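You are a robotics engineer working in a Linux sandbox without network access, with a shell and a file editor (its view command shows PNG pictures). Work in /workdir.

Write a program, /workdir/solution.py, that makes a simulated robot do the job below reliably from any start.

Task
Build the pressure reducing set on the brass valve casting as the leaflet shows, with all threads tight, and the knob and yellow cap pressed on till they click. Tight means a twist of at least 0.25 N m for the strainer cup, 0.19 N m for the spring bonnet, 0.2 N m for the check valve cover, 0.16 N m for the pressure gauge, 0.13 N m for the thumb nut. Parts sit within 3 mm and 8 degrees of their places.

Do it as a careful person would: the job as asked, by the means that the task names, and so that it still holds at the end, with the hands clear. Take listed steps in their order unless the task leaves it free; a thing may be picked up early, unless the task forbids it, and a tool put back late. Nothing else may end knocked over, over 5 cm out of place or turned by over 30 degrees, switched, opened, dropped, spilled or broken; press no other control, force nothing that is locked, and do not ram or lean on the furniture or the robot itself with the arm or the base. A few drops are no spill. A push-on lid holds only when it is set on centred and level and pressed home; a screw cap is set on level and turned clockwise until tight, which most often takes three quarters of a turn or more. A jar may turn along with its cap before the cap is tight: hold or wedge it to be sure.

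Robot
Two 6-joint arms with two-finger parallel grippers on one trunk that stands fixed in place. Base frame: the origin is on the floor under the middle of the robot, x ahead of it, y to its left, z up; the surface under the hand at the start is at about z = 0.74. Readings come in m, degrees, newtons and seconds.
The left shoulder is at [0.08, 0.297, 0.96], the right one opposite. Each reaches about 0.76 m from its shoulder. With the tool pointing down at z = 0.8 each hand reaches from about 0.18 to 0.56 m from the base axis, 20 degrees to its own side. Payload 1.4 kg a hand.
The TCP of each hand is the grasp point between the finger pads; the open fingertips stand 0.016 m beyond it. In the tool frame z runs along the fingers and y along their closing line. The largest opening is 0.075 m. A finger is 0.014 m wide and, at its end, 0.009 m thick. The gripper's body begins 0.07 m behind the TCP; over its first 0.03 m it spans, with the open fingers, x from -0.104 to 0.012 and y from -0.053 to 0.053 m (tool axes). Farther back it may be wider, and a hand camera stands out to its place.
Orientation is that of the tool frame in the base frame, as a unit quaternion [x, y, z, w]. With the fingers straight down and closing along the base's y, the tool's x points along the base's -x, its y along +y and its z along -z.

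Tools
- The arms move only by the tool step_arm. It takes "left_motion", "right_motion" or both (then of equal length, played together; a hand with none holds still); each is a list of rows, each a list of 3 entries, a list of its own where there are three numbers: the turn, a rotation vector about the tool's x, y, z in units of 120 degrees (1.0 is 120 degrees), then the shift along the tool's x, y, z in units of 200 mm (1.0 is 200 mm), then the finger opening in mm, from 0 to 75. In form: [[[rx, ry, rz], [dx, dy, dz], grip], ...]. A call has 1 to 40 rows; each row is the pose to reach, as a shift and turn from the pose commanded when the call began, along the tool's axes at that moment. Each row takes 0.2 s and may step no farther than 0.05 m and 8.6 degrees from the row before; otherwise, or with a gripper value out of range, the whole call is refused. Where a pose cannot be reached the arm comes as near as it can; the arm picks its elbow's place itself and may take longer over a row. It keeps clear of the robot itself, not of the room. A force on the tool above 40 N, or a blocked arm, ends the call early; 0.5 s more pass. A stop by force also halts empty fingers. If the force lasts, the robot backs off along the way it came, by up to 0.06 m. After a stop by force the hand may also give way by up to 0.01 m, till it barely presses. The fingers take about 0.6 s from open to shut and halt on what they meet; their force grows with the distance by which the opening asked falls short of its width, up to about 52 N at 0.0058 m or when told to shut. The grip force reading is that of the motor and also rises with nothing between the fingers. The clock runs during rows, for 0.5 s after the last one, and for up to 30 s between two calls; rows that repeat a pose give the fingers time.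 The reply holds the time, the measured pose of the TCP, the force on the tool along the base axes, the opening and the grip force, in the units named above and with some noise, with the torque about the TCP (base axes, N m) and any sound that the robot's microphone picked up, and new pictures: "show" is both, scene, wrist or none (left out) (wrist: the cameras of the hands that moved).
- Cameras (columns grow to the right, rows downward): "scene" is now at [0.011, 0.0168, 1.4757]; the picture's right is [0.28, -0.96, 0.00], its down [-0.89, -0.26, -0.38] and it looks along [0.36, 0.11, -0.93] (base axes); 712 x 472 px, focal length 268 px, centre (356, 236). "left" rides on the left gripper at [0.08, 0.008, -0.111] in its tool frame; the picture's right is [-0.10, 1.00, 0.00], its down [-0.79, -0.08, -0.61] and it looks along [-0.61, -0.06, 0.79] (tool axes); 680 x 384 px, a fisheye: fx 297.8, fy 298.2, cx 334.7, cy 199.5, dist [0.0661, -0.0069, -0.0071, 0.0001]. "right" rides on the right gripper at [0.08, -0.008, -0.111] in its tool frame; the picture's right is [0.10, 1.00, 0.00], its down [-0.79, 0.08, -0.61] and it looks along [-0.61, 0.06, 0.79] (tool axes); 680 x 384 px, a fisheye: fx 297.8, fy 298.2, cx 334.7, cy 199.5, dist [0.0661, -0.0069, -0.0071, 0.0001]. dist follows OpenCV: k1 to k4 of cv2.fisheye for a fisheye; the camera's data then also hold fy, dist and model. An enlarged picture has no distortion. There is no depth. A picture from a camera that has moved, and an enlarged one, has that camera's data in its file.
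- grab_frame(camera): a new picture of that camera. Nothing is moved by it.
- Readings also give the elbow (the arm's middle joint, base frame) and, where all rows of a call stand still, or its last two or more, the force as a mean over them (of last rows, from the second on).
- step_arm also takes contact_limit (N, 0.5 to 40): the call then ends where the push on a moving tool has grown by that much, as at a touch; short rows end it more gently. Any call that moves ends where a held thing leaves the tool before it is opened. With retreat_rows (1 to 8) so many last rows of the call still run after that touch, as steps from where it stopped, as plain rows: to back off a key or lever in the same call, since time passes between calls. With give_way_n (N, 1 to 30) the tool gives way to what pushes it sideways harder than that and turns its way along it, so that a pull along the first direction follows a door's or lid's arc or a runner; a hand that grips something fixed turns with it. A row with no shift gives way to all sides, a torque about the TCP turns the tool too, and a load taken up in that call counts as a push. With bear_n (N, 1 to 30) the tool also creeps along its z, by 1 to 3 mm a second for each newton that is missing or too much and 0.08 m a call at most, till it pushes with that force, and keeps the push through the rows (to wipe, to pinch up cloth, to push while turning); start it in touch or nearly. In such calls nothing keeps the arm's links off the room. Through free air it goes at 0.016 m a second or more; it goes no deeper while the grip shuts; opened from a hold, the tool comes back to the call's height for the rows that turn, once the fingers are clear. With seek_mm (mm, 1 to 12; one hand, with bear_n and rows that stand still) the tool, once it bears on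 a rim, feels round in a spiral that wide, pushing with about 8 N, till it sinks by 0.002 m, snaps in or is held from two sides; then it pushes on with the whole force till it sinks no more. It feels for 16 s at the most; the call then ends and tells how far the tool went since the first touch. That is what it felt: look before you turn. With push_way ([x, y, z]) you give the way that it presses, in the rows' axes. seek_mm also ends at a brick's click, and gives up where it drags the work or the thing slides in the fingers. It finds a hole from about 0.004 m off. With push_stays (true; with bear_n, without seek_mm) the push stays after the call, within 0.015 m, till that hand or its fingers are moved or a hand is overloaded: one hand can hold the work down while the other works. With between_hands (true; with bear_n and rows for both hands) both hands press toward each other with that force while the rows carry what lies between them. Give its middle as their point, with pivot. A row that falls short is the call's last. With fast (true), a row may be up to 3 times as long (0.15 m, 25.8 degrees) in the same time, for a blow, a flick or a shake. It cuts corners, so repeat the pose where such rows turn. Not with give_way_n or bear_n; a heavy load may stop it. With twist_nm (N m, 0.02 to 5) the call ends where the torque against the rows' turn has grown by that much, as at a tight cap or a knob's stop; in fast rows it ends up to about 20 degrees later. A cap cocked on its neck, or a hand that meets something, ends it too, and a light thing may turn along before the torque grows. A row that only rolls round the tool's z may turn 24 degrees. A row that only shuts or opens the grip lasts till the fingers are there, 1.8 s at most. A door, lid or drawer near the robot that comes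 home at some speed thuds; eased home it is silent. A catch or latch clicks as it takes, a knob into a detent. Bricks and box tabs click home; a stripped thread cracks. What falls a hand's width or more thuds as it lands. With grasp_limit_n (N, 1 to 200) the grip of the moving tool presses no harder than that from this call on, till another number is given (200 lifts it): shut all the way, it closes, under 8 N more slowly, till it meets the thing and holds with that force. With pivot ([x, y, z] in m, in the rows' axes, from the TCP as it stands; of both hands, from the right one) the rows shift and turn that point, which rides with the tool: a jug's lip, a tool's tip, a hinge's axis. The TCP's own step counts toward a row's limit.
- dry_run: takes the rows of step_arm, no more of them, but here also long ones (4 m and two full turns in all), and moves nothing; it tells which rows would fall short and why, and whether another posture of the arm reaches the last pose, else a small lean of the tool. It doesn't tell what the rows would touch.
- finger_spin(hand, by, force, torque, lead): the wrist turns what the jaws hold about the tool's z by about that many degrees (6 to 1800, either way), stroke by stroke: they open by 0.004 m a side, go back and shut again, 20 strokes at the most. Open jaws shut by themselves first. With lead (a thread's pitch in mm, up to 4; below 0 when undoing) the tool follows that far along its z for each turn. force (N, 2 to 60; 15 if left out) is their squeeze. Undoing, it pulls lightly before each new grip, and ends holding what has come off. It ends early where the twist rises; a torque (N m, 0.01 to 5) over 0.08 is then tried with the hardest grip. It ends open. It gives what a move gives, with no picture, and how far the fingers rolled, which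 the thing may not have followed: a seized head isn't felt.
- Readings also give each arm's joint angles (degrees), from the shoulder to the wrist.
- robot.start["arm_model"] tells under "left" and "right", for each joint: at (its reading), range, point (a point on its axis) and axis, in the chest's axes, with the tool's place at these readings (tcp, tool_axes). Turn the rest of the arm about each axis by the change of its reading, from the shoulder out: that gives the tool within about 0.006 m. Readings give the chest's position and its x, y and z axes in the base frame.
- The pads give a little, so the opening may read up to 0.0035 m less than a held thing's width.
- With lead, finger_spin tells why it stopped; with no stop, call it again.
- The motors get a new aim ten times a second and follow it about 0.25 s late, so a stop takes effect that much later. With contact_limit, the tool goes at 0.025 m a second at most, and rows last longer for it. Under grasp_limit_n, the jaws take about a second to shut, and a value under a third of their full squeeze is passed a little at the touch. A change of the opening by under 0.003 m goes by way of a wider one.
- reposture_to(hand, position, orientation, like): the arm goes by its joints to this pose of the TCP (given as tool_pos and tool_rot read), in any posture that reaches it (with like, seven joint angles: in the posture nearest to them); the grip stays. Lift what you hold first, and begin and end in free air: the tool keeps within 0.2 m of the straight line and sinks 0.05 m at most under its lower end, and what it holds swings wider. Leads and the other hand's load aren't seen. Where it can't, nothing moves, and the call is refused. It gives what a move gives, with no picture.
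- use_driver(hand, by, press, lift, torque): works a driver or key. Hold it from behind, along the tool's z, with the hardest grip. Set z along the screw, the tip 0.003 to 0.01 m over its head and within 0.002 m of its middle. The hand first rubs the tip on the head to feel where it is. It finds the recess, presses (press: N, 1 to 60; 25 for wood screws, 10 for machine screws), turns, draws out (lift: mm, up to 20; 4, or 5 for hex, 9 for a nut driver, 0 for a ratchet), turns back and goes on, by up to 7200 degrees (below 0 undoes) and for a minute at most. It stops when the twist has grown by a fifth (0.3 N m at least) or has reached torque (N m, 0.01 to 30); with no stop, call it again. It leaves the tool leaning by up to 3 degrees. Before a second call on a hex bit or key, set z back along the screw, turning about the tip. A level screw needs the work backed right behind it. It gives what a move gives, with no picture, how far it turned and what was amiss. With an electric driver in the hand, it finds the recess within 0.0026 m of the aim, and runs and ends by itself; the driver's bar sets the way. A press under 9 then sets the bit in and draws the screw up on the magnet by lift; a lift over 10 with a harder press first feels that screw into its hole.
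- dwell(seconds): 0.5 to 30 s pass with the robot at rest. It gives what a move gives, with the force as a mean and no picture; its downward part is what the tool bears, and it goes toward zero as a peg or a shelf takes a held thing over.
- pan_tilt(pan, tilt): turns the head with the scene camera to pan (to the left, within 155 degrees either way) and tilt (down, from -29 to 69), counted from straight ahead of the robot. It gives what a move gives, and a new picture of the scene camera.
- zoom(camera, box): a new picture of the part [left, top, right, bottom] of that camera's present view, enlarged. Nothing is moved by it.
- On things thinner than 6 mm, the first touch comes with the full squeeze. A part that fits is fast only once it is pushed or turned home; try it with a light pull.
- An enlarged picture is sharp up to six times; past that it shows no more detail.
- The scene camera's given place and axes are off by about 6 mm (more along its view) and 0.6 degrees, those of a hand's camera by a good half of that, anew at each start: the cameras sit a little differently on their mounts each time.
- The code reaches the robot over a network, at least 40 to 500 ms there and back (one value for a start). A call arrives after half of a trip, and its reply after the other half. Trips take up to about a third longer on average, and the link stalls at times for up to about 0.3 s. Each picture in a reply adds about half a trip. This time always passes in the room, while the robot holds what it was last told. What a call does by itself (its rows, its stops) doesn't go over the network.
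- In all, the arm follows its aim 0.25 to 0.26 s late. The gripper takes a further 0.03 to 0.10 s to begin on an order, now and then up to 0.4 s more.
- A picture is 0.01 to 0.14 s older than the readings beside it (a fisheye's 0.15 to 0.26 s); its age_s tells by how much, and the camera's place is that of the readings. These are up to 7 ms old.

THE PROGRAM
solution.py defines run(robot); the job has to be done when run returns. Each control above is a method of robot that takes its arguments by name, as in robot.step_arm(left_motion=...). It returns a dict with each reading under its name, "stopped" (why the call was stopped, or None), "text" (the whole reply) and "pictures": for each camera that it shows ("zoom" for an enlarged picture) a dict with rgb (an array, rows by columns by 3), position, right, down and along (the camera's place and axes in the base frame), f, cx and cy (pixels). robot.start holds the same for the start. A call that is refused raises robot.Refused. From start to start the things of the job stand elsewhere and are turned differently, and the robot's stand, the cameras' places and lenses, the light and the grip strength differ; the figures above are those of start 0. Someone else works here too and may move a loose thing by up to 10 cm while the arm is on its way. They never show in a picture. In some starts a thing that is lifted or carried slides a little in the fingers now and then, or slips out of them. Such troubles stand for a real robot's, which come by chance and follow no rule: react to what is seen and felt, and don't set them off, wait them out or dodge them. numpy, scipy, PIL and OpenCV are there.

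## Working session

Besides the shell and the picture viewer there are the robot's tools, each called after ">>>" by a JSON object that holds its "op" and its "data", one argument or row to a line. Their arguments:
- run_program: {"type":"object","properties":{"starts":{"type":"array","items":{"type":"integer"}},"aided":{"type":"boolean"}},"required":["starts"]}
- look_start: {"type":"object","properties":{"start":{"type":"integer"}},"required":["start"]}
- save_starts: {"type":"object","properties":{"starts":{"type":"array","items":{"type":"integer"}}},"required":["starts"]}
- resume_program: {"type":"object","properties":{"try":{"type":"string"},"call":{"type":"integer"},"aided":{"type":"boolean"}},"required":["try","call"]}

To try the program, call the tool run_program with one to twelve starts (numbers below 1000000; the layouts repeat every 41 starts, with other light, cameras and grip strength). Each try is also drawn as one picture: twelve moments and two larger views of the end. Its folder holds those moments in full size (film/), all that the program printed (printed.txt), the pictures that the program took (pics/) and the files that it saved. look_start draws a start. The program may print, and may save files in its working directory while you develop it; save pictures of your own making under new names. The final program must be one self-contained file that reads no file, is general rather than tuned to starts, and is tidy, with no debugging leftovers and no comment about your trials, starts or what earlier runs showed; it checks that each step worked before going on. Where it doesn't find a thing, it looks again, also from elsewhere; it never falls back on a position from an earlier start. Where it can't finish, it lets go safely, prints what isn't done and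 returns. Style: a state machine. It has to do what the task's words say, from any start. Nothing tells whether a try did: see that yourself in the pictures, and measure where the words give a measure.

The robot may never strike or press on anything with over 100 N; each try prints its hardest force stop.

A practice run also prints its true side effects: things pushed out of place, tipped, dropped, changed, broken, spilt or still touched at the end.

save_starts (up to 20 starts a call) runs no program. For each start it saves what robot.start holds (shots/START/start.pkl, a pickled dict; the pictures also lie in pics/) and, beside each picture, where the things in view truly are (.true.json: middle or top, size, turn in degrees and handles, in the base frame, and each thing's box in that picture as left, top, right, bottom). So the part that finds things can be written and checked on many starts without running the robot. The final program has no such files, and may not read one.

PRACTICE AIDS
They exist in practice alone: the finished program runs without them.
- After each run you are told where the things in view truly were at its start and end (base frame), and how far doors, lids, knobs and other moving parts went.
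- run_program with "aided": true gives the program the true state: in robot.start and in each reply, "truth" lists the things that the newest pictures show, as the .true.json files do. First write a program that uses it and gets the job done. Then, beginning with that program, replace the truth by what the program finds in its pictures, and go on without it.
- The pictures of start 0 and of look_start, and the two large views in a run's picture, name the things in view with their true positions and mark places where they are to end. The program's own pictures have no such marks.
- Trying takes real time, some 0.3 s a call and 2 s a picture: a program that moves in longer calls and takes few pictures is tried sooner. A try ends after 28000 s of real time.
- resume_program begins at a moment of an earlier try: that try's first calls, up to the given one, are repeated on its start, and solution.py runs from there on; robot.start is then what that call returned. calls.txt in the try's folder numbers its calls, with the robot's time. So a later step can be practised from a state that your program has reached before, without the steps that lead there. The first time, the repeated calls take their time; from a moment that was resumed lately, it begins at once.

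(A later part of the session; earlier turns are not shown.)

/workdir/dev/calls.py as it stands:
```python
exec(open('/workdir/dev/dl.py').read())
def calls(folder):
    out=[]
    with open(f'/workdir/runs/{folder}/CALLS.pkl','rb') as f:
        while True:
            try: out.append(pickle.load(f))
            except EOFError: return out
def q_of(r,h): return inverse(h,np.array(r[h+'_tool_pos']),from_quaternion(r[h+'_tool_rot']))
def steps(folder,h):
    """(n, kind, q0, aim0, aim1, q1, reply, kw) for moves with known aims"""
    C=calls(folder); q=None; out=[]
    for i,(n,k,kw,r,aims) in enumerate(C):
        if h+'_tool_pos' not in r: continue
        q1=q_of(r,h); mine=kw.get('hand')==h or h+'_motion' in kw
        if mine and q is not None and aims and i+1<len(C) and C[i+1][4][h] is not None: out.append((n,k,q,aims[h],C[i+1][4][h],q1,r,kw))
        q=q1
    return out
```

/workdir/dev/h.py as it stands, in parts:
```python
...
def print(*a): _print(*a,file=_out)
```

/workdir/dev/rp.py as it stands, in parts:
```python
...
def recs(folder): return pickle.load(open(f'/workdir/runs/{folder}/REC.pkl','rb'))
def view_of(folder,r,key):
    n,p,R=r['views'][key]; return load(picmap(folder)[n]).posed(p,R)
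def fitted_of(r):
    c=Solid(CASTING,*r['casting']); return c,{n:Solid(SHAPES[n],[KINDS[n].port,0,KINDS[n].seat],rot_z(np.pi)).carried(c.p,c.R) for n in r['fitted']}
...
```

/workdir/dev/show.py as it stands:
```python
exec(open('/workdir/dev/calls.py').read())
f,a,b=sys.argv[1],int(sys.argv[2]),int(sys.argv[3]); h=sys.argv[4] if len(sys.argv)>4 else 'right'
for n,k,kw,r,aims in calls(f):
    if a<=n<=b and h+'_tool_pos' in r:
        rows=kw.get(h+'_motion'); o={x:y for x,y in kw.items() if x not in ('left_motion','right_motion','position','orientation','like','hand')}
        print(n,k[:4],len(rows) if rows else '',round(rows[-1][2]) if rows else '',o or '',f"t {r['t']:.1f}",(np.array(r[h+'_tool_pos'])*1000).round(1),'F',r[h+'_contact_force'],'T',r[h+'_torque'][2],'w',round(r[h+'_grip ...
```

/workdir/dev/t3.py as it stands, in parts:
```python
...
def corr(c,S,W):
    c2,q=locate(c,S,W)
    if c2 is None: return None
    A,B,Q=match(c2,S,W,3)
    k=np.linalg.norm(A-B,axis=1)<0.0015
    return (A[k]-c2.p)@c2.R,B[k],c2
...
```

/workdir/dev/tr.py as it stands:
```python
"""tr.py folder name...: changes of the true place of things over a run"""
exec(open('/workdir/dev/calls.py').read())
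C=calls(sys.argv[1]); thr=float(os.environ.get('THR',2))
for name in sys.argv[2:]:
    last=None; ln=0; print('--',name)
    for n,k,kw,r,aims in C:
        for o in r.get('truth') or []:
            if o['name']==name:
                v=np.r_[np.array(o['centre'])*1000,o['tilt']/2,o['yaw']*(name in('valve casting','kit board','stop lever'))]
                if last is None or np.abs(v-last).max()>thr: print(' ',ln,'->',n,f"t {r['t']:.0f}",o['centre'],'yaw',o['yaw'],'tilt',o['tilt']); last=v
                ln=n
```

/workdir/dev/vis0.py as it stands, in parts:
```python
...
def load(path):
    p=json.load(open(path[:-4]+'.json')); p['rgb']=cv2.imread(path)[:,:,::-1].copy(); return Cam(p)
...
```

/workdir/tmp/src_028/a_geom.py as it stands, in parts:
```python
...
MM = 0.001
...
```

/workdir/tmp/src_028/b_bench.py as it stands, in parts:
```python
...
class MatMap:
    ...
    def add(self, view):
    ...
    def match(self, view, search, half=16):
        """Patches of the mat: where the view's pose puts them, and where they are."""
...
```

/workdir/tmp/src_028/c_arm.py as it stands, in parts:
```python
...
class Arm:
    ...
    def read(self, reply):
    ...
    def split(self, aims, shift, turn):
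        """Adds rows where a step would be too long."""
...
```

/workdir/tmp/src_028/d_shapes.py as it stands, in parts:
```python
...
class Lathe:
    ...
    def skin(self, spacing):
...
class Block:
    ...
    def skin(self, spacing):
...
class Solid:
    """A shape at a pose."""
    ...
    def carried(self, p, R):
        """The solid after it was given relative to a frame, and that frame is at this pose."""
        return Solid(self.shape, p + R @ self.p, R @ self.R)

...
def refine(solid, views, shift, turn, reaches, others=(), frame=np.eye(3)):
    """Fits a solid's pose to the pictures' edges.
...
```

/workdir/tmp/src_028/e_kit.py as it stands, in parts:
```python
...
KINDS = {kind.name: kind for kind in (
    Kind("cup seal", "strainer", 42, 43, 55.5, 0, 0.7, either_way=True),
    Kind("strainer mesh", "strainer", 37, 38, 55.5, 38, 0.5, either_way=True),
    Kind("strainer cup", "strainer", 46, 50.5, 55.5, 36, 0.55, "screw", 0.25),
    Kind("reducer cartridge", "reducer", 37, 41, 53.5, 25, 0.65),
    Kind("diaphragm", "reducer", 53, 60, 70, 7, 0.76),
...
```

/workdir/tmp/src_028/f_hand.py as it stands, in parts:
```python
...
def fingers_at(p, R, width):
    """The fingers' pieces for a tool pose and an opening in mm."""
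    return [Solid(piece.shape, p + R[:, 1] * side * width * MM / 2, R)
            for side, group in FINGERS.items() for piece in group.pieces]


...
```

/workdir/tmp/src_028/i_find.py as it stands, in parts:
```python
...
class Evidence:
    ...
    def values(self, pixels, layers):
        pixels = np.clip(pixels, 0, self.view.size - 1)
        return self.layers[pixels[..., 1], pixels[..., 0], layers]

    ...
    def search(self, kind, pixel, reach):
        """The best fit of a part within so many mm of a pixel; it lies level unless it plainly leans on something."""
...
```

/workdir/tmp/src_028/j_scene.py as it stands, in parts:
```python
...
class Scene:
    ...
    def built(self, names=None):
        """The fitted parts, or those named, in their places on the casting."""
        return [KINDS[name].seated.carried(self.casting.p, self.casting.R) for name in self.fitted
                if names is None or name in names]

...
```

```bash
cd /workdir; sed -n '/^class Evidence/,$p' src/i_find.py; sed -n '1,/def look_at_casting/p' src/j_scene.py
```

```text
class Evidence:
    """For each pixel of a plan view, how much speaks for each material and for an edge in each direction.

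    The mat's layer tells instead whether the pixel is seen and not yet explained, the wood's whether it is bare.
    """

    SCALE = 40

    def __init__(self, view, board):
        self.view, self.board = view, board
        self.per_mm = view.f[0] / (view.p[2] - BOARD_Z) * MM
        corner, following = view.on_plane([[0, 0], [0, 1]], TABLE_Z)
        self.ground = plane_grid(corner, view.size[::-1], following[0] - corner[0], TABLE_Z)
        nearer = (view.p[2] - BOARD_Z) / (view.p[2] - TABLE_Z)
        raised = in_strips(lambda ground: board.outside(view.p + (ground - view.p) * nearer), self.ground)
        beyond = np.minimum(in_strips(board.outside, self.ground), raised)
        seen = shrink(np.pad(view.rgb[2:-2, 2:-2, 0] > 0, 2), 5)
        self.layers = np.zeros((*seen.shape, len(PALETTE) + DIRECTIONS), np.int8)
        self.weigh_colours(seen & (raised < -2 * MM), beyond)
        self.weigh_edges((np.abs(raised) < 1.5 * MM) | (np.abs(beyond) < 1.5 * MM))
        self.blank(~seen | (in_strips(board.in_work_area, self.ground) == 0))

    def weigh_colours(self, on_board, beyond):
        hue = hues(self.view.rgb)
        wood = hue - grain(hue, on_board, round(10 * self.per_mm))
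        for first in range(0, len(hue), 64):
            rows = slice(first, first + 64)
            odds = [likelihood((wood if material == WOOD else hue)[rows], material) for material in PALETTE]
            odds[WOOD] = odds[MAT] * (beyond[rows] > -4 * MM) + odds[WOOD] * (beyond[rows] < 4 * MM)
            rest = odds[WOOD] + 0.1 * sum(odds[2:]) + 0.2
            odds[BRASS] = odds[BRASS] + 0.3 * odds[WHITE] + 0.6 * odds[WOOD] * on_board[rows]
            for k, own in enumerate(odds):
                self.layers[rows, :, k] = np.clip(np.log((own + 0.1) / rest), -1.5, 1.5) * self.SCALE
            self.layers[rows, :, WOOD] = np.where(odds[WOOD] > 0.5 * rest, 1, -1)
        self.layers[..., MAT] = 1

    def weigh_edges(self, board_rim):
        image = blur(np.sqrt(90 * self.view.rgb), 0.5)
        image = np.dstack([cv2.Sobel(image, -1, *order, scale=1 / 8) for order in ((1, 0), (0, 1))])

        def slopes(strip):
            return np.stack([norm(strip[..., 3:] * np.float32(np.cos(a)) - strip[..., :3] * np.float32(np.sin(a)))
                             for a in np.arange(DIRECTIONS) * np.pi / DIRECTIONS])

        steepest = in_strips(lambda strip: slopes(strip).max(0), image) + 1e-3
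        usual = steepest ** 3 * (blur(steepest, 1.8) + 0.07)
        for first in range(0, len(image), 64):
            rows = slice(first, first + 64)
            weights = np.clip(slopes(image[rows]) ** 4 / usual[rows] - 0.6, -0.5, np.where(board_rim[rows], 0.25, 1))
            self.layers[rows, :, len(PALETTE):] = np.moveaxis(weights, 0, -1) * self.SCALE

    def blank(self, mask):
        self.layers[mask] = 0

    def claim(self, solid):
        """Takes a solid's outline out of the evidence."""
        mask = np.zeros(self.layers.shape[:2], np.uint8)
        for piece in solid.pieces():
            if isinstance(piece.shape, Hull):
                rays = unit(piece.at(piece.shape.corners) - self.view.p)
                rays[:, 2] = np.minimum(rays[:, 2], -0.1)
                outline = cv2.convexHull(np.rint(self.view.project(self.view.p + rays)).astype(np.int32))
                cv2.fillConvexPoly(mask, outline, 1)
            else:
                spots = np.rint(self.view.project(piece.skin(1.5 * MM)[0])).astype(int)
                spots = spots[self.view.shows(spots)]
                mask[spots[:, 1], spots[:, 0]] = 1
        self.blank(grow(mask, 2 * round(2 * self.per_mm) + 1))

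    def marks(self, solid):
        """The pixel, layer and worth of each point at which a solid is tested."""
        points, colours, tangents, worth = seen_from(solid, self.view.p)
        pixels = self.view.project(points)
        along = self.view.project(points[len(colours):] + 1e-4 * tangents) - pixels[len(colours):]
        direction = np.rint(azimuth(along.T) / np.pi * DIRECTIONS).astype(int) % DIRECTIONS
        return np.rint(pixels).astype(int), np.r_[colours, len(PALETTE) + direction], worth

    def values(self, pixels, layers):
        pixels = np.clip(pixels, 0, self.view.size - 1)
        return self.layers[pixels[..., 1], pixels[..., 0], layers]

    def judge(self, solid):
        pixels, layers, worth = self.marks(solid)
        return Sighting(solid, self.values(pixels, layers) / self.SCALE, self.values(pixels, MAT), worth,
                        layers >= len(PALETTE))

    def slide(self, solid, reach, step):
        """The best score of a solid as it slides over the picture by so many mm, and where its middle then shows."""
        pixels, layers, worth = self.marks(solid)
        offsets = np.arange(-int(reach / step), int(reach / step) + 1) * max(1, round(step * self.per_mm))
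        shifts = np.stack(np.meshgrid(offsets, offsets), -1).reshape(-1, 2)
        strides = np.array([1, self.view.size[0]]) * self.layers.shape[2]
        cells = (shifts @ strides)[:, None] + (np.clip(pixels, 0, self.view.size - 1) @ strides + layers)
        scores = self.layers.take(cells, mode="clip") @ worth / self.SCALE
        return scores.max(), self.view.project(solid.middle) + shifts[scores.argmax()]

    def rested(self, shape, R, pixel):
        """The shape at rest on the bench, with its middle showing at this pixel."""
        middle = ball_of(shape)[0]
        points = (skin_of(shape, 3 * MM)[0] - middle) @ R.T
        low = points[:, 2].min()
        points = points[points[:, 2] < low + BOARD_Z - TABLE_Z]
        heights = TABLE_Z - low + np.linspace(0, BOARD_Z - TABLE_Z, 15)
        middles = self.view.on_plane(pixel, heights[:, None])
        cloud = middles[:, None] + points
        sunk = np.max(np.minimum(BOARD_Z - cloud[..., 2], -self.board.outside(cloud)), 1)
        return Solid(shape, middles[np.argmax(sunk < np.where(heights < heights[-1], 1.5 * MM, 1))] - R @ middle, R)

    def climb(self, shape, R, pixel, free=False):
        """Shifts a shape and turns it, about the vertical or freely, to where it fits best."""
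        score, pixel = self.slide(self.rested(shape, R, pixel), 3, 1)
        step = min(8 * DEG, 5 * MM / ball_of(shape)[1]) if free or not isinstance(shape, Lathe) or abs(R[2, 2]) < 0.99 else 0
        while step > 0.8 * MM / ball_of(shape)[1]:
            was = score
            for axis, sign in itertools.product(R.T[:2] if free else [UP], (-1, 1)):
                turned = rot(axis * sign * step) @ R
                other, where = self.slide(self.rested(shape, turned, pixel), 2, 1)
                if other > score:
                    score, pixel, R = other, where, turned
            step *= 0.9 if score > was else 0.5
        score, pixel = self.slide(self.rested(shape, R, pixel), 1, 0.5)
        return self.judge(self.rested(shape, R, pixel))

    def sweep(self, shape, turns, pixel, reach, count):
        """The few best, and well distinct, among these turns of a shape, each with its pixel."""
        trials = [(*self.slide(self.rested(shape, R, pixel), reach, max(1.5, reach / 6)), R) for R in turns]
        axes, kept = np.s_[:, 2:] if isinstance(shape, Lathe) else np.s_[:], []
        for _, where, R in sorted(trials, key=lambda trial: -trial[0]):
            if len(kept) < count and all(np.abs(R - other)[axes].max() > 0.5 for other, _ in kept):
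                kept.append((R, where))
        return kept

    def search(self, kind, pixel, reach):
        """The best fit of a part within so many mm of a pixel; it lies level unless it plainly leans on something."""
        shape = kind.shape
        starts = self.sweep(shape, rests(kind), pixel, reach, 3)
        if kind.round and all(R[2, 2] < 0.99 for R, _ in starts):
            starts += self.sweep(shape, [np.eye(3)], pixel, reach, 1)
        fits = [self.climb(shape, R, where) for R, where in starts]
        level = max(fits, key=lambda seen: seen.score + abs(seen.score) * 0.04 * (seen.solid.axis[2] > 0.99))
        if not kind.round:
            return level
        pixel, poor = self.view.project(level.solid.middle), level.quality < 0.3 < level.colour
        propped = poor or abs(self.board.outside(level.solid.middle)) < kind.diameter / 2 + 8 * MM
        starts = [(level.solid.R, pixel)] + self.sweep(shape, tipped(np.radians([20, 40]) if propped else []), pixel,
                                                       reach if poor else 6, 1 + poor)
        leaning = max((self.climb(shape, R, where, True) for R, where in starts), key=lambda seen: seen.score)
        plain = leaning.score - level.score > abs(level.score) * (0.06 if propped else 0.25)
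        return leaning if plain and angle_between(leaning.solid.axis, level.solid.axis) > 8 * DEG else level

    def either_end(self, kind, seen):
        """A sighting, and the part turned end for end if that fits nearly as well; each with its trust."""
        yield seen, 1.0
        if kind.round and not kind.either_way and seen.score > 0:
            other = self.climb(kind.shape, seen.solid.R @ rot([np.pi, 0, 0]), self.view.project(seen.solid.middle))
            if other.score > 0.85 * seen.score:
                yield other, 1 + 0.06 * other.solid.axis[2]

    def proposals(self, kind, tried):
        """The places not yet tried that hold most of a part's colours."""
        shares = np.bincount(kind.colours, minlength=len(PALETTE)) / len(kind.colours)
        size = int(1.5 * ball_of(kind.shape)[1] / MM * self.per_mm / 2) | 1
        vote = 0
        for k in np.flatnonzero(shares > 0.1):
            layer = np.clip(self.layers[::2, ::2, k] / np.float32(self.SCALE) + 0.9, 0, 1.5) * self.layers[::2, ::2, MAT]
            vote = vote + np.minimum(cv2.blur(layer, (size, size)), 1.5 * shares[k])
        sharp = cv2.blur((self.layers[::2, ::2, len(PALETTE):].max(-1) > self.SCALE / 2).astype(np.float32), (size, size))
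        vote = blur(vote * np.minimum(sharp / 0.1, 1), 1 + size / 8)
        peaks = (vote > 0.06) & (vote >= cv2.dilate(vote, np.ones((size, size), np.uint8)))
        for pixel in np.argwhere(peaks)[np.argsort(-vote[peaks])][:, ::-1] * 2.0:
            if all(norm(pixel - other) > size / 2 for other in tried):
                tried.append(pixel)
                yield pixel

    def find(self, kinds, least=0.22):
        """Finds those of the parts that are in view, the plainest first, and claims them."""
        found, entries, tried = {}, [], {kind: [] for kind in kinds}
        for count, needed in zip((2, 1, 3, 3), np.maximum((0.55, 0.4, 0.3, 0), least)):
            for kind in kinds:
                reach = int(0.5 * ball_of(kind.shape)[1] / MM) + 2
                for pixel in itertools.islice(self.proposals(kind, tried[kind]), count * (kind.name not in found)):
                    entries.append((self.search(kind, pixel, reach), kind))
            while entries := [(self.judge(seen.solid), kind) for seen, kind in entries if kind.name not in found]:
                seen, kind = max(entries, key=lambda entry: entry[0].score * max(entry[0].quality - needed, 0) ** 0.5)
                if seen.quality <= needed:
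                    break
                found[kind.name] = seen
                self.claim(seen.solid)
        return found

    def match(self, layer, boxes, degrees):
        """Fits a pattern of boxes to a layer; gives the share met, the pixel and the yaw."""
        vote = cv2.resize(np.sign(layer).astype(np.float32), None, fx=0.25, fy=0.25, interpolation=cv2.INTER_AREA)
        origin = self.view.on_plane([1.5, 1.5], TABLE_Z)
        step = self.view.on_plane([1.5, 5.5], TABLE_Z)[0] - origin[0]
        share, place, yaw = match_pattern(vote, origin, step, boxes, degrees)
        return share, self.view.project(at_height(place, TABLE_Z)), yaw

    def find_leaflet(self):
        boxes = [([0, -0.21], [0.06, 0.21], -1), ([-0.02, -0.21], [0, 0.21], 2),
                 ([0, 0.24], [0.03, 0.27], 2), ([0, -0.27], [0.03, -0.24], 2)]
        share, pixel, yaw = self.match(self.layers[..., WOOD], boxes, np.arange(-18, 19, 1.5))
        return Solid(LEAFLET, self.view.on_plane(pixel, TABLE_Z), rot_z(yaw)) if share > 0.4 else None

    def find_casting(self, shape):
        _, pixel, yaw = self.match(self.layers[..., BRASS], [([-0.16, -0.018], [0.16, 0.018], 1)], range(0, 180, 3))
        fits = [self.follow(self.rested(shape, rot_z(turn), pixel), 24) for turn in (yaw, yaw + np.pi)]
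        return max(fits, key=lambda seen: seen.score)

    def follow(self, solid, reach):
        """The best fit of a solid that may have slid by so many mm and turned a little."""
        return self.climb(solid.shape, solid.R, self.slide(solid, reach, 2)[1])

    def confirm(self, solid, reach=4):
        """The best fit of a solid close to where it is thought to be."""
        _, pixel = self.slide(solid, reach, 1)
        shift = self.view.on_plane(pixel, solid.middle[2]) - solid.middle
        return self.judge(Solid(solid.shape, solid.p + shift, solid.R))


# ---------------------------------------------------------------- where things are

PLAN_STEP = 0.7 * MM
NEAR_BODY = 0.33
YAW_STEP = 5 * DEG


class Scene:
    """What is known of the things on the bench."""

    def __init__(self, rig):
        self.rig, self.board, grid = rig, rig.board, rig.mat.grid
        frame = self.board.centre, rot_z(self.board.yaw)
        self.loose = {name: part.carried(*frame) for name, part in SOCKETS.items()}
        self.pegs = [peg.carried(*frame) for peg in PEGS]
        self.fitted, self.reserved, self.ruled_out, self.used = [], [], [], []
        self.casting = self.leaflet = None
        sideways = in_strips(self.board.to_local, grid)[..., 1]
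        outside = in_strips(self.board.outside, grid)
        self.floor = np.where((sideways < WORK_AREA[1]) | (sideways > WORK_AREA[2]), TABLE_Z + 0.09,
                              np.where(outside < 0, BOARD_Z, TABLE_Z)).astype(np.float32)
        self.floor[in_strips(BODY.distance, grid) < 0] = BODY.shape.corners[:, 2].max()
        on_mat = cv2.morphologyEx((rig.mat.weight > 0).astype(np.uint8), cv2.MORPH_CLOSE, np.ones((9, 9))) > 0
        self.flat = (outside < -3 * MM) | ((outside > 3 * MM) & on_mat & (in_strips(self.board.in_work_area, grid) > 0))

    def built(self, names=None):
        """The fitted parts, or those named, in their places on the casting."""
        return [KINDS[name].seated.carried(self.casting.p, self.casting.R) for name in self.fitted
                if names is None or name in names]

    def assembled(self):
        return Solid(assembly(*self.fitted), self.casting.p, self.casting.R)

    def solids(self, without=None):
        pegs = self.pegs
        if without in self.loose and KINDS[without].round:
            pegs = [peg for peg in pegs if norm((peg.middle - self.loose[without].p)[:2]) > 4 * MM]
        return [self.casting, *self.built(), *pegs, *[p for name, p in self.loose.items() if name != without]]

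    def terrain(self, without=None):
        return Terrain(self.floor, self.solids(without) + self.reserved)

    def missing(self):
        return [kind for name, kind in KINDS.items() if name not in self.loose and name not in self.fitted]

    # ---- looking with the head

    def survey(self, wide, tiles):
        """Finds everything anew; a part that is still where it was is taken first."""
        middle = self.board.centre[1]
        evidence = Evidence(plan_view(wide, tiles, np.array([0.19, middle - 0.65, 0]),
                                      np.array([0.80, middle + 0.34, 0]), TABLE_Z, PLAN_STEP), self.board)
        if not self.leaflet:
            self.add_leaflet(evidence.find_leaflet())
        if self.leaflet:
            evidence.claim(self.leaflet)
        evidence.blank(in_strips(self.board.to_local, evidence.ground)[..., 0] > 0.33)
        fits = [evidence.follow(self.assembled(), 24)] if self.casting else []
        if not fits or fits[0].quality < 0.3:
            fits.append(evidence.find_casting(assembly(*self.fitted)))
        seen = max(fits, key=lambda seen: seen.score)
        if seen.quality < 0.15:
            raise Trouble("the casting was not found")
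        near = [tile for tile in tiles if tile.shows(tile.project(seen.solid.skin(6 * MM)[0])).any()]
        found = refine(seen.solid, near, [0.003, 0.003, 0], [0, 0, 0.02], (3, 2, 1, 0.6))[0]
        self.casting = Solid(CASTING, found.p, found.R)
        evidence.claim(found)
        for name, part in list(self.loose.items()):
            seen = evidence.confirm(part)
            if seen.quality > 0.25 or seen.shown < 0.4:
                evidence.claim(part)
            else:
                del self.loose[name]
        for solid in self.pegs + self.ruled_out:
            evidence.claim(solid)
        self.loose.update({name: seen.solid for name, seen in evidence.find(self.missing()).items()})

    def add_leaflet(self, leaflet):
        if leaflet:
            self.leaflet, local = leaflet, in_strips(leaflet.local, self.rig.mat.grid)
            under = (local[..., 0] > -4 * MM) & (np.abs(local[..., 1]) < 0.218)
            self.floor[under] = TABLE_Z + np.clip(2.2 * local[under, 0] + 0.015, 0, 0.275)

    # ---- looking with a hand

    def evidence(self, arm, wide, view, point, span, known):
        """What a hand's pictures show round a point, less the robot and the known things."""
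        evidence = Evidence(plan_view(wide, [view], point - span, point + span, point[2], PLAN_STEP), self.board)
        robot = [*fingers_at(*arm.pose, arm.width), Solid(PALM, *arm.pose), BODY]
        for solid in robot + [solid for solid in known if solid and norm(solid.middle - point) < solid.size + 2 * span]:
            evidence.claim(solid)
        return evidence

    def look_at(self, arm, kind):
        """Finds a loose part exactly, with the hand above where it is thought to be; None if it is not seen."""
        part, known = self.loose[kind.name], self.solids(kind.name)
        wide = self.rig.hand_view(arm.hand)[0]
        view = self.rig.hand_zoom(arm.hand, part.middle, part.size + 12 * MM)
        edges = part.edges(view.p, 2 * MM)[0]
        before = [solid for solid in known if solid.hides(edges, view.p).mean() > 0.06]
        evidence = self.evidence(arm, wide, view, part.middle, 0.14, [self.leaflet, *before])
        seen = evidence.confirm(part, 6)
        on_peg = kind.name in SOCKETS and part.axis[2] > 0.99 and part.p[2] > BOARD_Z + 4 * MM
        if seen.quality < 0.25 or not on_peg:
            other = evidence.search(kind, evidence.view.project(seen.solid.middle), 8)
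            seen = other if other.score > seen.score + 0.1 * abs(seen.score) else seen
        if seen.quality < 0.2 and seen.outline < 0.35:
            for solid in known:
                evidence.claim(solid)
            seen = evidence.find([kind], 0.35).get(kind.name, seen if seen.quality > 0.12 else None)
        if not seen or seen.shown < 0.35:
            return None
        level, fits = kind.round and abs(seen.solid.axis[2]) > 0.999, []
        for end, trust in evidence.either_end(kind, seen):
            solid, share = refine(end.solid, [view], [0.003, 0.003, 0.0002], 0 if level else [0.02, 0.02, 0.05],
                                  (2, 1.5, 1, 0.6), fingers_at(*arm.pose, arm.width) + before)
            fits.append((trust * end.score * share, solid))
        self.loose[kind.name] = max(fits, key=lambda fit: fit[0])[1]
        return self.loose[kind.name]

    def look_round(self, arm, point):
        """Looks for the missing parts near a point."""
        wide = self.rig.hand_view(arm.hand)[0]
        view = self.rig.hand_zoom(arm.hand, point, 0.1)
        evidence = self.evidence(arm, wide, view, point, 0.13, [self.leaflet, *self.solids()])
        self.loose.update({name: seen.solid for name, seen in evidence.find(self.missing(), 0.4).items()})

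    def look_at_casting(self, arm, wide, point, others):
```

```bash
cd /workdir; awk -v p="== thumb nut t" 'index($0,p)==1{f=1;next} /^== /{f=0} f' runs/028_start17/OUT.txt | tr -s ' ' | cut -c1-330 | head -14; THR=3 python3 dev/tr.py 028_start17 'thumb nut' | tail -12; grep -h -A3 "pick r thumb" runs/028_start*/OUT.txt | grep -E "yaw|held" | paste - - | tr -s ' '; for s in 3 5 9 10 11 14 20 21; do awk -v p="== thumb nut t" 'index($0,p)==1{f=1;next} /^== /{f=0} f' runs/028_start$s/OUT.txt | grep -E "enter|fasten" | tr -s ' ' | cut -c1-250; done
```

```text
 look r thumb nut mat 1 c0.70 s0.70 [0.79] moved [-2.14 0.42 -0. ] tilt 0 0 n 1442
 closed at [ 0.37 -0.29 1.13]
 pick r thumb nut c 1.4 lean 0 at [0.36 0.07] w 19/17.5 ok True t 1797
 yaw -30 span -15 55 d 297
 held [0.72] d [-1.72 0.09 -0. ] axis [0.76 0.01]
 port mat 1 f0.51 [0.4, 0.4, 0.3, 0.34, 0.27, 0.26] moved [-0.08 0.93] -0.5
 enter True L[-0.3 -0.1 67.2] S[-1.6 -0.2 63. ] start 62 n 1462
 fasten False [-1. -0.6 61.6] F -1
!! fit the thumb nut slipped out of the fingers t 1821 n 1466 {'name': 'thumb nut', 'centre': [0.654, -0.24, 0.007], 'size': [0.018, 0.018, 0.014], 'yaw': 31.0, 'tilt': 180, 'foot_top_z': [0.0, 0.014]}
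Setback in fit: the thumb nut slipped out of the fingers
SURVEY t 1834 missing [] casting [ 340.26 -158.55] 98 sh 0.45 tilted {} mem 375
 yaw -30 span -85 50 d 296
 port mat 1 f0.30 [0.42, 0.42, 0.23, 0.26, 0.37, 0.32] moved [0.74 0.3 ] 0.4
 SEEN None sh 0.37 TRUE [295.27 11.9 ] dz -796 tilt 180 BAD t 1858 n 1495
-- thumb nut
  0 -> 828 t 1059 [0.358, 0.092, 0.761] yaw 88.0 tilt 0
  1447 -> 1448 t 1797 [0.358, 0.092, 0.787] yaw 80.0 tilt 1
  1449 -> 1450 t 1803 [0.357, -0.255, 0.871] yaw -77.0 tilt 0
  1450 -> 1451 t 1804 [0.356, -0.254, 0.832] yaw -78.0 tilt 0
  1457 -> 1458 t 1813 [0.356, -0.253, 0.824] yaw -77.0 tilt 1
  1459 -> 1460 t 1815 [0.357, -0.252, 0.82] yaw -77.0 tilt 1
  1461 -> 1462 t 1817 [0.355, -0.253, 0.813] yaw -77.0 tilt 1
  1462 -> 1463 t 1818 [0.205, -0.132, 0.663] yaw -157.0 tilt 148
  1463 -> 1464 t 1819 [0.654, -0.24, 0.007] yaw 31.0 tilt 180
 yaw 80 span -100 65 d 344	 held [0.74] d [-0.15 0.2 -0. ] axis [-0.57 0.1 ]
 yaw 70 span -100 70 d 322	 held [0.78] d [ 1.02 0.06 -0. ] axis [-0.25 -0.02]
 yaw -45 span -95 55 d 365	 held [0.74] d [0.66 0.17 0. ] axis [-0.06 0.05]
 yaw -30 span -15 55 d 297	 held [0.72] d [-1.72 0.09 -0. ] axis [0.76 0.01]
 yaw 100 span -155 45 d 460	 held [0.75] d [-0.95 0.08 0. ] axis [-0.14 -0.02]
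 yaw -85 span -30 55 d 244	 held [0.73] d [-0.22 0.26 0. ] axis [-0.51 0.1 ]
 yaw 115 span -135 30 d 464	 held [0.71] d [-0.11 -0.05 -0. ] axis [-0.74 -0.05]
 yaw 95 span -100 65 d 332	 held [0.79] d [ 0.24 0.08 -0. ] axis [-0.51 0.04]
 yaw 105 span -120 50 d 441	 held [0.76] d [-0.76 -0.08 -0. ] axis [-0.24 -0.05]
 yaw -45 span -85 55 d 355	 held [0.73] d [-0.39 0.07 -0. ] axis [-0.84 -0.02]
 enter True L[-1.1 -0.3 66.7] S[-0.7 -0.6 61.5] start 62 n 1457
 fasten True 100 164 165 165 164 165 165 165 165 165 165 164 165 33 78 4! [ 12 23 26 24 30 31 32 31 34 40 39 ]True [ 2.5 1.9 54.4] F 0
 enter True L[-0.1 -0.9 66.7] S[-0.2 0.6 63.3] start 62 n 1439
 fasten True 120 170 170 170 170 170 170 170 170 170 170 170 120 49 9! [ 12 11 17 25 23 15 19 19 21 16 20 22 26 26 28 27 31 33 39 34 31 42 ]True [ 6.7 0.7 54.3] F 0
 enter True L[ 0.5 0.2 68.6] S[ 0.3 -0. 61.9] start 62 n 1566
 fasten True 84 140 140 140 140 140 140 140 140 140 140 140 140 140 140 68 72 68! [ 7 14 18 21 25 20 20 26 24 33 31 32 33 39 38 ]True [ 1.1 0.4 53.8] F 1
 enter True L[-0.3 -0. 68.8] S[ 0.1 0.2 61.6] start 62 n 1259
 fasten True 100 165 165 165 165 165 165 165 165 165 165 165 165 32 62! [ 11 16 19 23 23 27 26 32 28 32 30 39 36 37 40 ]True [ 2.3 0.9 54.6] F 2
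 enter True L[ 0.1 0.5 68.5] S[-0.6 0.4 61.5] start 62 n 1262
 fasten True 100 170 170 170 170 170 170 170 170 170 170 170 142 27 5! [ 16 21 20 18 21 24 23 25 28 25 31 33 33 32 39 32 36 38 39 ]True [ 6.2 0.2 54.8] F 1
 enter True L[-0.3 -0.4 67.2] S[ 1.2 0.1 61.9] start 62 n 1260
 fasten True 95 150 150 150 150 150 150 150 150 150 150 150 150 150 66 74! [ 16 26 30 30 31 32 34 38 42 ]True [ 0.7 -0.5 56.3] F 1
 enter True L[-0.8 -0.4 67.1] S[-0.2 -0.9 61.2] start 62 n 1492
 fasten True 30 85 85 85 85 85 85 85 85 85 86 85 85 85 85 85 85 85 85 85 85 84 85 85 84 14! [ 27 25 37 36 35 40 44 ]True [-0.6 -0.5 55.5] F -1
 enter True L[-0.8 -0.1 64.2] S[-0.3 0. 63.3] start 62 n 1613
 fasten True 135 165 165 165 165 165 165 165 165 165 165 165 160 77 1! [ 10 25 27 25 18 21 20 15 11 11 7 -1 -2 -3 -5 0 11 17 20 30 30 35 ]True [ 4.8 3. 52. ] F 3
```

```bash
cd /workdir; python3 dev/show.py 028_start17 1458 1468 | cut -c1-330; python3 - <<'E'
exec(open('/workdir/dev/calls.py').read())
for n,k,kw,r,aims in calls('028_start17'):
    if 1461<=n<=1464: print(n,np.round([x[0]+x[1] for x in kw.get('right_motion',[])],4).tolist(), [ (o['name'],o['centre'],o['yaw'],o['tilt']) for o in r['truth'] if o['name'] in('thumb nut','stop lever','valve casting')])
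E
grep -h "left the tool" runs/02[78]_start*/calls.txt | wc -l
```

```text
1458 repo    t 1813.2 [ 357.  -252.2  838.4] F [-0.4, 0.7, 1.3] T -0.03 w 17.5 54.6 roll 34.6  
1459 repo    t 1813.9 [ 357.5 -252.   836.3] F [-0.2, 0.6, 1.1] T -0.03 w 17.5 55.3 roll 34.7  
1460 repo    t 1814.7 [ 358.5 -251.7  834.5] F [0.6, 0.2, 1.3] T -0.01 w 17.5 55.0 roll 34.7  
1461 repo    t 1815.5 [ 357.4 -252.   831.5] F [-0.2, -0.2, 1.7] T -0.03 w 17.5 54.9 roll 34.7  
1462 step 3 0  t 1816.7 [ 356.2 -251.7  827.3] F [-3.4, -0.2, 4.6] T 0.02 w 17.5 55.2 roll 35.0  
1463 step 1 27  t 1817.7 [ 357.5 -251.5  826. ] F [-0.6, 0.6, 1.8] T 0.04 w 27.6 0.1 roll 35.0  thud
1464 step 5 27 {'fast': True} t 1819.3 [ 355.8 -253.1  823.5] F [5.5, 0.1, -0.8] T -0.03 w 27.6 0.1 roll -13.4  thud, thud, thud, thud
1465 repo    t 1820.0 [ 355.8 -253.   824.5] F [2.6, 0.0, -0.3] T 0.02 w 27.6 0.1 roll -13.4  
1466 step 1 0  t 1821.0 [ 354.9 -253.3  824.4] F [2.3, -0.4, -1.1] T -0.05 w 0.0 37.3 roll -13.5  
1467 repo    t 1821.8 [ 354.7 -253.5  824.3] F [-0.5, -0.1, 0.0] T 0.01 w 0.0 37.2 roll -13.5  
1468 step 10 0  t 1824.4 [ 354.1 -253.2  930.7] F [-4.2, -1.5, -3.3] T 0.03 w 0.0 36.9 roll -13.4  
1461 [] [('valve casting', [0.343, -0.14, 0.773], 98.0, 0), ('stop lever', [0.362, -0.277, 0.794], 98.0, 0), ('thumb nut', [0.356, -0.253, 0.817], -77.0, 1)]
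1462 [[0.0007, 0.0004, 0.0003, -0.0006, 0.0002, 0.0146], [0.0014, 0.0008, 0.0006, -0.0007, 0.0002, 0.0276], [0.0021, 0.0012, 0.0008, -0.0008, 0.0002, 0.0396]] [('valve casting', [0.343, -0.14, 0.773], 98.0, 0), ('stop lever', [0.362, -0.277, 0.794], 98.0, 0), ('thumb nut', [0.355, -0.253, 0.813], -77.0, 1)]
1463 [[0.0, 0.0, 0.0, 0.0, 0.0, 0.0]] [('valve casting', [0.343, -0.14, 0.773], 98.0, 0), ('stop lever', [0.362, -0.277, 0.794], 97.0, 0), ('thumb nut', [0.205, -0.132, 0.663], -157.0, 148)]
1464 [[0.0024, -0.0018, -0.122, -0.0098, 0.0101, -0.0209], [0.0055, -0.0015, -0.2367, -0.009, 0.0068, -0.019], [0.0083, -0.0011, -0.3515, -0.0087, 0.0043, -0.017], [0.0096, -0.0052, -0.4665, -0.0006, -0.0047, -0.0248], [0.0096, -0.0052, -0.4665, -0.0006, -0.0047, -0.0248]] [('valve casting', [0.343, -0.14, 0.773], 98.0, 0), ('stop lever', [0.362, -0.277, 0.794], 97.0, 0), ('thumb nut', [0.654, -0.24, 0.007], 31.0, 180)]
0
```

```bash
cd /workdir; cat dev/rp.py | cut -c1-240; sed -n '/^def refine/,/^def /p' src/d_shapes.py | head -40; python3 - <<'E'
exec(open('/workdir/dev/calls.py').read())
import glob,collections
cnt=collections.Counter()
for d in glob.glob('/workdir/runs/028_start*'):
    for n,k,kw,r,aims in calls(d.split('/')[-1]):
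        if 'seek_mm' in kw:
            t=[l for l in str(r.get('text')).split('\n') if not re.match(r'(left_|right_|t:|chest|head|truth|right joints)',l)]
            cnt[re.sub(r'-?[\d.]+','#',' | '.join(t))[:330]]+=1
for k,v in cnt.most_common(): print(v,k)
E
```

```text
"""replay helpers"""
exec(open('/workdir/dev/calls.py').read())
@lru_cache(maxsize=None)
def picmap(folder):
    ns=[n for n,k,*_ in calls(folder) if k in('grab_frame','zoom','pan_tilt')]
    fs=sorted((f for f in glob.glob(f'/workdir/runs/{folder}/pics/*.png') if not os.path.basename(f).startswith('000')),key=lambda f:int(os.path.basename(f).split('_')[0]))
    assert abs(len(ns)-len(fs))<2,(len(ns),len(fs)); return dict(zip(ns,fs))
def recs(folder): return pickle.load(open(f'/workdir/runs/{folder}/REC.pkl','rb'))
def view_of(folder,r,key):
    n,p,R=r['views'][key]; return load(picmap(folder)[n]).posed(p,R)
def fitted_of(r):
    c=Solid(CASTING,*r['casting']); return c,{n:Solid(SHAPES[n],[KINDS[n].port,0,KINDS[n].seat],rot_z(np.pi)).carried(c.p,c.R) for n in r['fitted']}
def draw(v,*solids,others=(),colours=((255,0,255),(255,255,0),(0,255,255),(255,80,0)),sp=2*MM):
    im=v.rgb.copy()
    for s,c in zip(solids,itertools.cycle(colours)):
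        for u in np.clip(v.project(s.edges(v.p,sp,others)[0]),-99,9999): cv2.circle(im,(int(u[0]*16),int(u[1]*16)),14,c,-1,cv2.LINE_AA,4)
    return im
def label(im,t): cv2.putText(im,t,(3,16),0,0.55,(255,255,0),2); return im
def fit(im,w=450,h=254): return cv2.resize(im,(w,h),interpolation=cv2.INTER_AREA)
class FakeArm:
    def __init__(s,hand,p,R,w): s.hand,s.pose,s.width=hand,(p,R),w
class FakeRig:
    def __init__(s,f,r): s.f,s.r=f,r
    def hand_view(s,*a): return view_of(s.f,s.r,'wide'),True
    def hand_zoom(s,*a): return view_of(s.f,s.r,'zoom')
def scene_of(f,r):
    S=object.__new__(Scene); S.rig=FakeRig(f,r); S.board=Board(*r['board']); S.casting=Solid(CASTING,*r['casting']); S.leaflet=r['leaflet'] and Solid(LEAFLET,*r['leaflet'])
    S.fitted=list(r['fitted']); S.loose={n:Solid(SHAPES[n],*v) for n,v in r['loose'].items()}
    S.pegs=[p.carried(S.board.centre,rot_z(S.board.yaw)) for p in PEGS]; S.reserved=[]; S.ruled_out=[]; return S
def head_sets(folder):
    """[(n, wide, tiles)] for each head survey of a run, with the corrected head pose"""
    pm=picmap(folder); ns=sorted(pm); out=[]; corr=None
    for i,n in enumerate(ns):
        if pm[n].endswith('scene.png') and i+12<len(ns):
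            V=[load(pm[m]) for m in ns[i:i+13]]
            if corr is None: corr=fit_board(V[1:])
            V=[v.posed(v.p+UP*corr[1],corr[2]@v.R) for v in V]; yield ns[i+12],V[0],V[1:]
def refine(solid, views, shift, turn, reaches, others=(), frame=np.eye(3)):
    """Fits a solid's pose to the pictures' edges.

    shift and turn tell how far the pose may be off, along and about the frame's axes.
    Gives the solid, and the share of its edges that were met.
    """
    middle = solid.middle

    def posed(x):
        R = rot(frame @ x[3:])
        return Solid(solid.shape, middle + frame @ x[:3] + R @ (solid.p - middle), R @ solid.R)

    def model(x):
        now, entries = posed(x), []
        for view in views:
            points, tangents = now.edges(view.p, max(1.2 * MM, now.size / 50), others)
            entries.append((lambda x, view=view, local=now.local(points): (view, posed(x).at(local)),
                            tangents, None))
        return entries

    sigma = np.maximum(np.r_[np.broadcast_to(shift, 3), np.broadcast_to(turn, 3)], 1e-6)
    x, share, _ = fit_edges(model, np.zeros(6), sigma, np.array(reaches) * MM)
    return posed(x), share
14 the right tool went since the first touch: [#, #, #]
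5 the right tool went since the first touch: [#, #, #] | stopped in row # (right hand): it sank and bears again, or is held from two sides; the commanded pose is now the measured one
2 the right tool went since the first touch: [#, #, #] | heard: snap | stopped in row # (right hand): it sank and bears again, or is held from two sides; the commanded pose is now the measured one
```

```bash
cd /workdir; cat > dev/x4.py <<'E'
"""held z from the picture against the true z error at line-up"""
exec(open('/workdir/dev/rp.py').read())
out=[]
for run in sys.argv[1:]:
  for d in sorted(glob.glob(f'/workdir/runs/{run}_start*')):
    f=d.split('/')[-1]
    if f=='028_start23': continue
    R=recs(f); C={c[0]:c for c in calls(f)}; seen=set()
    for i,r in enumerate(R[:-1]):
        q=R[i+1]
        if r['tag']!='held' or q['tag']!='port' or r['kind'] in seen: continue
        kind=KINDS[r['kind']]; t=q['truth'].get(kind.name); c=q['truth'].get('valve casting')
        if not t: continue
        seen.add(kind.name)
        p,Rt,w=r['arms']['right']; view=view_of(f,r,'zoom'); held=Solid(kind.shape,*r['held']).carried(p,Rt); taken=Solid(kind.shape,*r['taken']).carried(p,Rt)
        part,share=refine(held,[view],np.array([2,0.3,3])*MM,[0.01,0.06,0.01],(2,1,0.6,0.4),fingers_at(p,Rt,w),Rt)
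        up=(part.middle-taken.middle)[2]*1000; p2,R2,_=q['arms']['right']; now=Solid(kind.shape,*r['held']).carried(p2,R2)
        zs=now.skin(1.5*MM)[0][:,2]; dz=(np.mean(t['foot_top_z'])-(zs.min()+zs.max())/2)*1000
        # the casting's height from the picture
        v2=view_of(f,q,'zoom'); cs,built=fitted_of(q); c2,s2=refine(cs,[v2],[.003,.003,.003],[0,0,.02],(1,0.6,0.4),[now,*fingers_at(p2,R2,w),*built.values()])
        out.append((f,kind.name,up,dz,(r['held'][0]-r['taken'][0])[0]*1000,share,(c2.p-cs.p)[2]*1000,(held.middle-taken.middle)[2]*1000))
pickle.dump(out,open('/workdir/tmp/x4.pkl','wb'))
E
time python3 dev/x4.py 027 028; cat > dev/x5.py <<'E'
import pickle,numpy as np
out=pickle.load(open('/workdir/tmp/x4.pkl','rb')); np.set_printoptions(precision=2,suppress=True)
names=list(dict.fromkeys(o[1] for o in out)); allr=[]
for n in names:
    A=np.array([o[2:] for o in out if o[1]==n and abs(o[3])<5 and abs(o[-1])<0.3]); 
    B=A-A.mean(0); allr.append(B)
    print(f'{n:18s} n {len(A)} up {A[:,0].mean():5.2f}±{A[:,0].std():.2f} dz {A[:,1].mean():5.2f}±{A[:,1].std():.2f} cast {A[:,4].mean():5.2f}±{A[:,4].std():.2f} corr(up,dz) {np.corrcoef(A[:,0],A[:,1])[0,1]:.2f} corr(dx,dz) {np.corrcoef(A[:,2],A[:,1])[0,1]:.2f} corr(cast,dz) {np.corrcoef(A[:,4],A[:,1])[0,1]:.2f}')
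B=np.concatenate(allr); X=B[:,[0,2,4]]; co=np.linalg.lstsq(X,B[:,1],rcond=None)[0]; print(co,B[:,1].std(),(B[:,1]-X@co).std())
print([np.round(o[2:],1) for o in out if o[0]=='028_start17' and o[1]=='thumb nut'])
E
python3 dev/x5.py
```

```text
cup seal           n 23 up  0.93±0.64 dz  1.64±0.96 cast -0.58±0.37 corr(up,dz) 0.65 corr(dx,dz) -0.44 corr(cast,dz) -0.07
strainer mesh      n 23 up  1.03±0.69 dz  0.33±0.64 cast -0.51±0.21 corr(up,dz) 0.07 corr(dx,dz) -0.68 corr(cast,dz) -0.00
strainer cup       n 22 up  0.65±0.57 dz  0.24±0.56 cast -0.52±0.39 corr(up,dz) 0.39 corr(dx,dz) -0.46 corr(cast,dz) -0.39
reducer cartridge  n 23 up  0.97±0.48 dz  0.61±0.61 cast -0.90±0.46 corr(up,dz) 0.58 corr(dx,dz) -0.29 corr(cast,dz) -0.14
diaphragm          n 20 up  0.60±0.32 dz  0.48±0.60 cast -0.38±0.21 corr(up,dz) 0.77 corr(dx,dz) -0.64 corr(cast,dz) -0.29
slip ring          n 22 up  0.65±0.38 dz  0.88±0.51 cast -0.28±0.36 corr(up,dz) 0.67 corr(dx,dz) -0.04 corr(cast,dz) 0.22
coil spring        n 20 up -0.16±1.06 dz  0.49±0.48 cast -0.63±0.43 corr(up,dz) -0.01 corr(dx,dz) -0.40 corr(cast,dz) -0.71
spring plate       n 20 up  0.21±0.85 dz  0.57±0.76 cast -0.50±0.33 corr(up,dz) 0.63 corr(dx,dz) -0.45 corr(cast,dz) -0.19
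spring bonnet      n 20 up  0.30±0.39 dz  0.01±0.36 cast -0.30±0.47 corr(up,dz) 0.41 corr(dx,dz) -0.41 corr(cast,dz) 0.05
setting knob       n 21 up  0.17±0.35 dz  0.39±0.84 cast -0.11±0.28 corr(up,dz) 0.52 corr(dx,dz) -0.32 corr(cast,dz) -0.08
fibre washer       n 19 up  0.45±0.43 dz  0.61±0.38 cast  0.27±0.46 corr(up,dz) 0.34 corr(dx,dz) -0.11 corr(cast,dz) 0.13
check valve        n 20 up  0.65±0.74 dz  0.70±0.96 cast  0.51±0.67 corr(up,dz) -0.16 corr(dx,dz) -0.56 corr(cast,dz) -0.26
check valve cover  n 21 up  0.52±0.75 dz  0.11±0.70 cast  0.54±0.47 corr(up,dz) 0.77 corr(dx,dz) -0.72 corr(cast,dz) -0.30
test point cap     n 20 up -0.33±0.82 dz  0.49±0.42 cast  0.11±0.37 corr(up,dz) -0.08 corr(dx,dz) 0.00 corr(cast,dz) -0.16
pressure gauge     n 15 up  1.03±0.63 dz  0.15±0.72 cast  0.02±0.65 corr(up,dz) 0.76 corr(dx,dz) -0.30 corr(cast,dz) 0.25
stop lever         n 15 up -1.27±0.70 dz -0.07±0.48 cast -0.75±0.43 corr(up,dz) -0.44 corr(dx,dz) -0.64 corr(cast,dz) -0.50
thumb nut          n 16 up  1.25±0.53 dz  0.63±0.70 cast -0.22±0.61 corr(up,dz) 0.30 corr(dx,dz) -0.54 corr(cast,dz) -0.37
[ 0.26 -0.29 -0.29] 0.6552697584748697 0.5635052112894413
[array([ 0.9,  2.6, -1.7,  0.7, -0.8, -0. ])]
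real	2m53.769s
user	2m45.114s
sys	0m6.575s
```

```bash
cd /workdir; cat > dev/x6.py <<'E'
"""screws: stall height, and height after the first stroke"""
exec(open('/workdir/dev/calls.py').read())
import glob,collections
rows=collections.defaultdict(list)
for run in sys.argv[1:]:
  for d in sorted(glob.glob(f'/workdir/runs/{run}_start*')):
    f=d.split('/')[-1]; C={c[0]:c for c in calls(f)}; L=open(d+'/OUT.txt').read().split('\n')
    def tz(n,name):
        for o in C[n][3].get('truth') or []:
            if o['name']==name: return (np.mean(o['foot_top_z'])-KINDS[name].height/2-.74-KINDS[name].start)*1000
        return np.nan
    for l in L:
        if l.startswith('=='): part=l[3:].split(' t ')[0]
        m=re.search(r'enter (\w+) .*[SE]\[([^\]]*)\] .* n (\d+)',l)
        if m and KINDS[part].fix=='screw':
            n=int(m[3]); z=float(m[2].split()[2])-KINDS[part].start*1000; k=n+1
            while k in C and 'twist_nm' not in C[k][2] and k<n+8: k+=1
            if k in C and 'twist_nm' in C[k][2]:
                rows[part].append((z,f"{z:.1f}{'E' if 'E[' in l else ''}/{tz(n,part):.0f}>{z+(C[k][3]['right_tool_pos'][2]-C[n][3]['right_tool_pos'][2])*1000:.1f}/{tz(k,part):.0f}"))
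for p,v in rows.items(): print(p,' '.join(s for _,s in sorted(v)))
E
python3 dev/x6.py 027 028
```

```text
strainer cup -0.8E/-0>6.9/-0 -0.7/-0>-0.4/-0 -0.5/-0>-2.7/-0 -0.5/-0>-6.6/-0 -0.5/-0>4.2/-0 -0.4/-0>-2.8/-0 -0.3/-0>-2.5/-0 -0.2/-0>-0.1/-0 -0.2/-0>-2.3/-0 -0.1/-0>-0.0/-0 0.0/-0>-1.2/-0 0.0/-0>4.3/-0 0.1/-0>-2.2/-0 0.1/-0>-2.7/-0 0.3/-0>-2.2/-0 0.3/-0>2.1/-0 0.4/-0>-2.0/-0 0.5/-0>-0.0/-0 0.5/-0>-2.4/-0 0.6/-0>1.9/-0 0.6/-0>2.1/-0 0.8/-0>0.2/-0 1.2/1>0.3/-0 2.1/3>-1.6/-0
spring bonnet -0.2E/1>-3.1/-0 0.1/1>-2.1/-0 0.2/1>4.8/-0 0.3/1>-2.1/-0 0.3/1>1.9/-0 0.5/1>-5.7/-0 0.5/1>1.1/-0 0.6/1>-0.3/-0 0.7/1>-1.3/-0 0.7/1>-1.4/-0 0.9/1>0.2/-0 0.9/1>1.0/-0 0.9/1>1.9/-0 1.0/1>-2.3/-0 1.1/1>1.3/-0 1.2/1>0.4/-0 1.4/1>-0.9/-0 1.4/1>-0.9/-0 1.4/1>0.7/-0 1.4/2>6.9/-0 1.7/1>-0.5/-0 1.9/1>7.1/-0
check valve cover -4.5E/-1>-5.8/-1 -4.1E/-1>-5.6/-1 -1.7/-1>0.0/-1 -1.7/0>-1.5/-1 -1.3/-1>-0.3/-1 -1.1/-1>-1.4/-1 -1.0/-1>0.3/-1 -1.0/-1>0.3/-1 -0.8/-1>-1.3/-1 -0.7/-1>-0.3/-1 -0.7/-1>-2.8/-1 -0.5/-1>-3.4/-1 -0.5/-1>3.0/-1 0.0/-1>-0.2/-1 0.0/-1>-1.4/-1 0.0/-1>-1.9/-1 0.0/-1>-2.5/-1 0.0/-1>0.3/-1 0.4/-1>-0.8/-1 0.8E/-1>-0.2/-1 1.4/2>0.0/-1
pressure gauge -6.4E/nan>-6.2/nan -2.6/-1>-1.9/-3 -2.6/-1>-3.2/-2 -2.4/-1>-3.2/-3 -1.7/-0>1.1/-1 -1.6/nan>-0.3/nan -1.6/nan>-1.5/nan -1.5/-1>5.6/-1 -1.4/-1>-3.7/-1 -1.3/-1>-0.1/-1 -1.3/-1>-1.1/-3 -1.3/-1>-2.4/-1 -1.3/-1>2.4/-1 -1.3/nan>-5.4/nan -1.2/-1>-2.7/-3 -1.0/-0>-1.9/-1 -0.7/-1>-4.0/-1 -0.7/nan>-2.1/nan -0.2/-0>-4.3/-2 0.0E/nan>-0.3/nan 1.1/1>-3.6/-1 1.2/1>-1.4/-1 1.4/-1>-0.1/-1
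thumb nut -4.1E/0>-5.0/0 -1.2/0>-2.1/0 -0.8/0>-0.8/0 -0.8/0>-2.1/0 -0.6/0>-0.6/0 -0.5/0>-0.2/0 -0.5/0>-0.7/0 -0.5/0>1.6/-0 -0.4/0>-0.8/0 -0.4/0>-2.5/0 -0.4/nan>-5.5/nan -0.2E/nan>1.3/nan -0.1/0>-1.9/0 -0.1/nan>0.7/nan 0.2/2>-1.0/0 0.6E/4>-7.5/0 0.9/nan>-2.5/nan 1.2/2>-3.1/0 1.3/2>-0.2/0 1.3/nan>-2.4/nan
```

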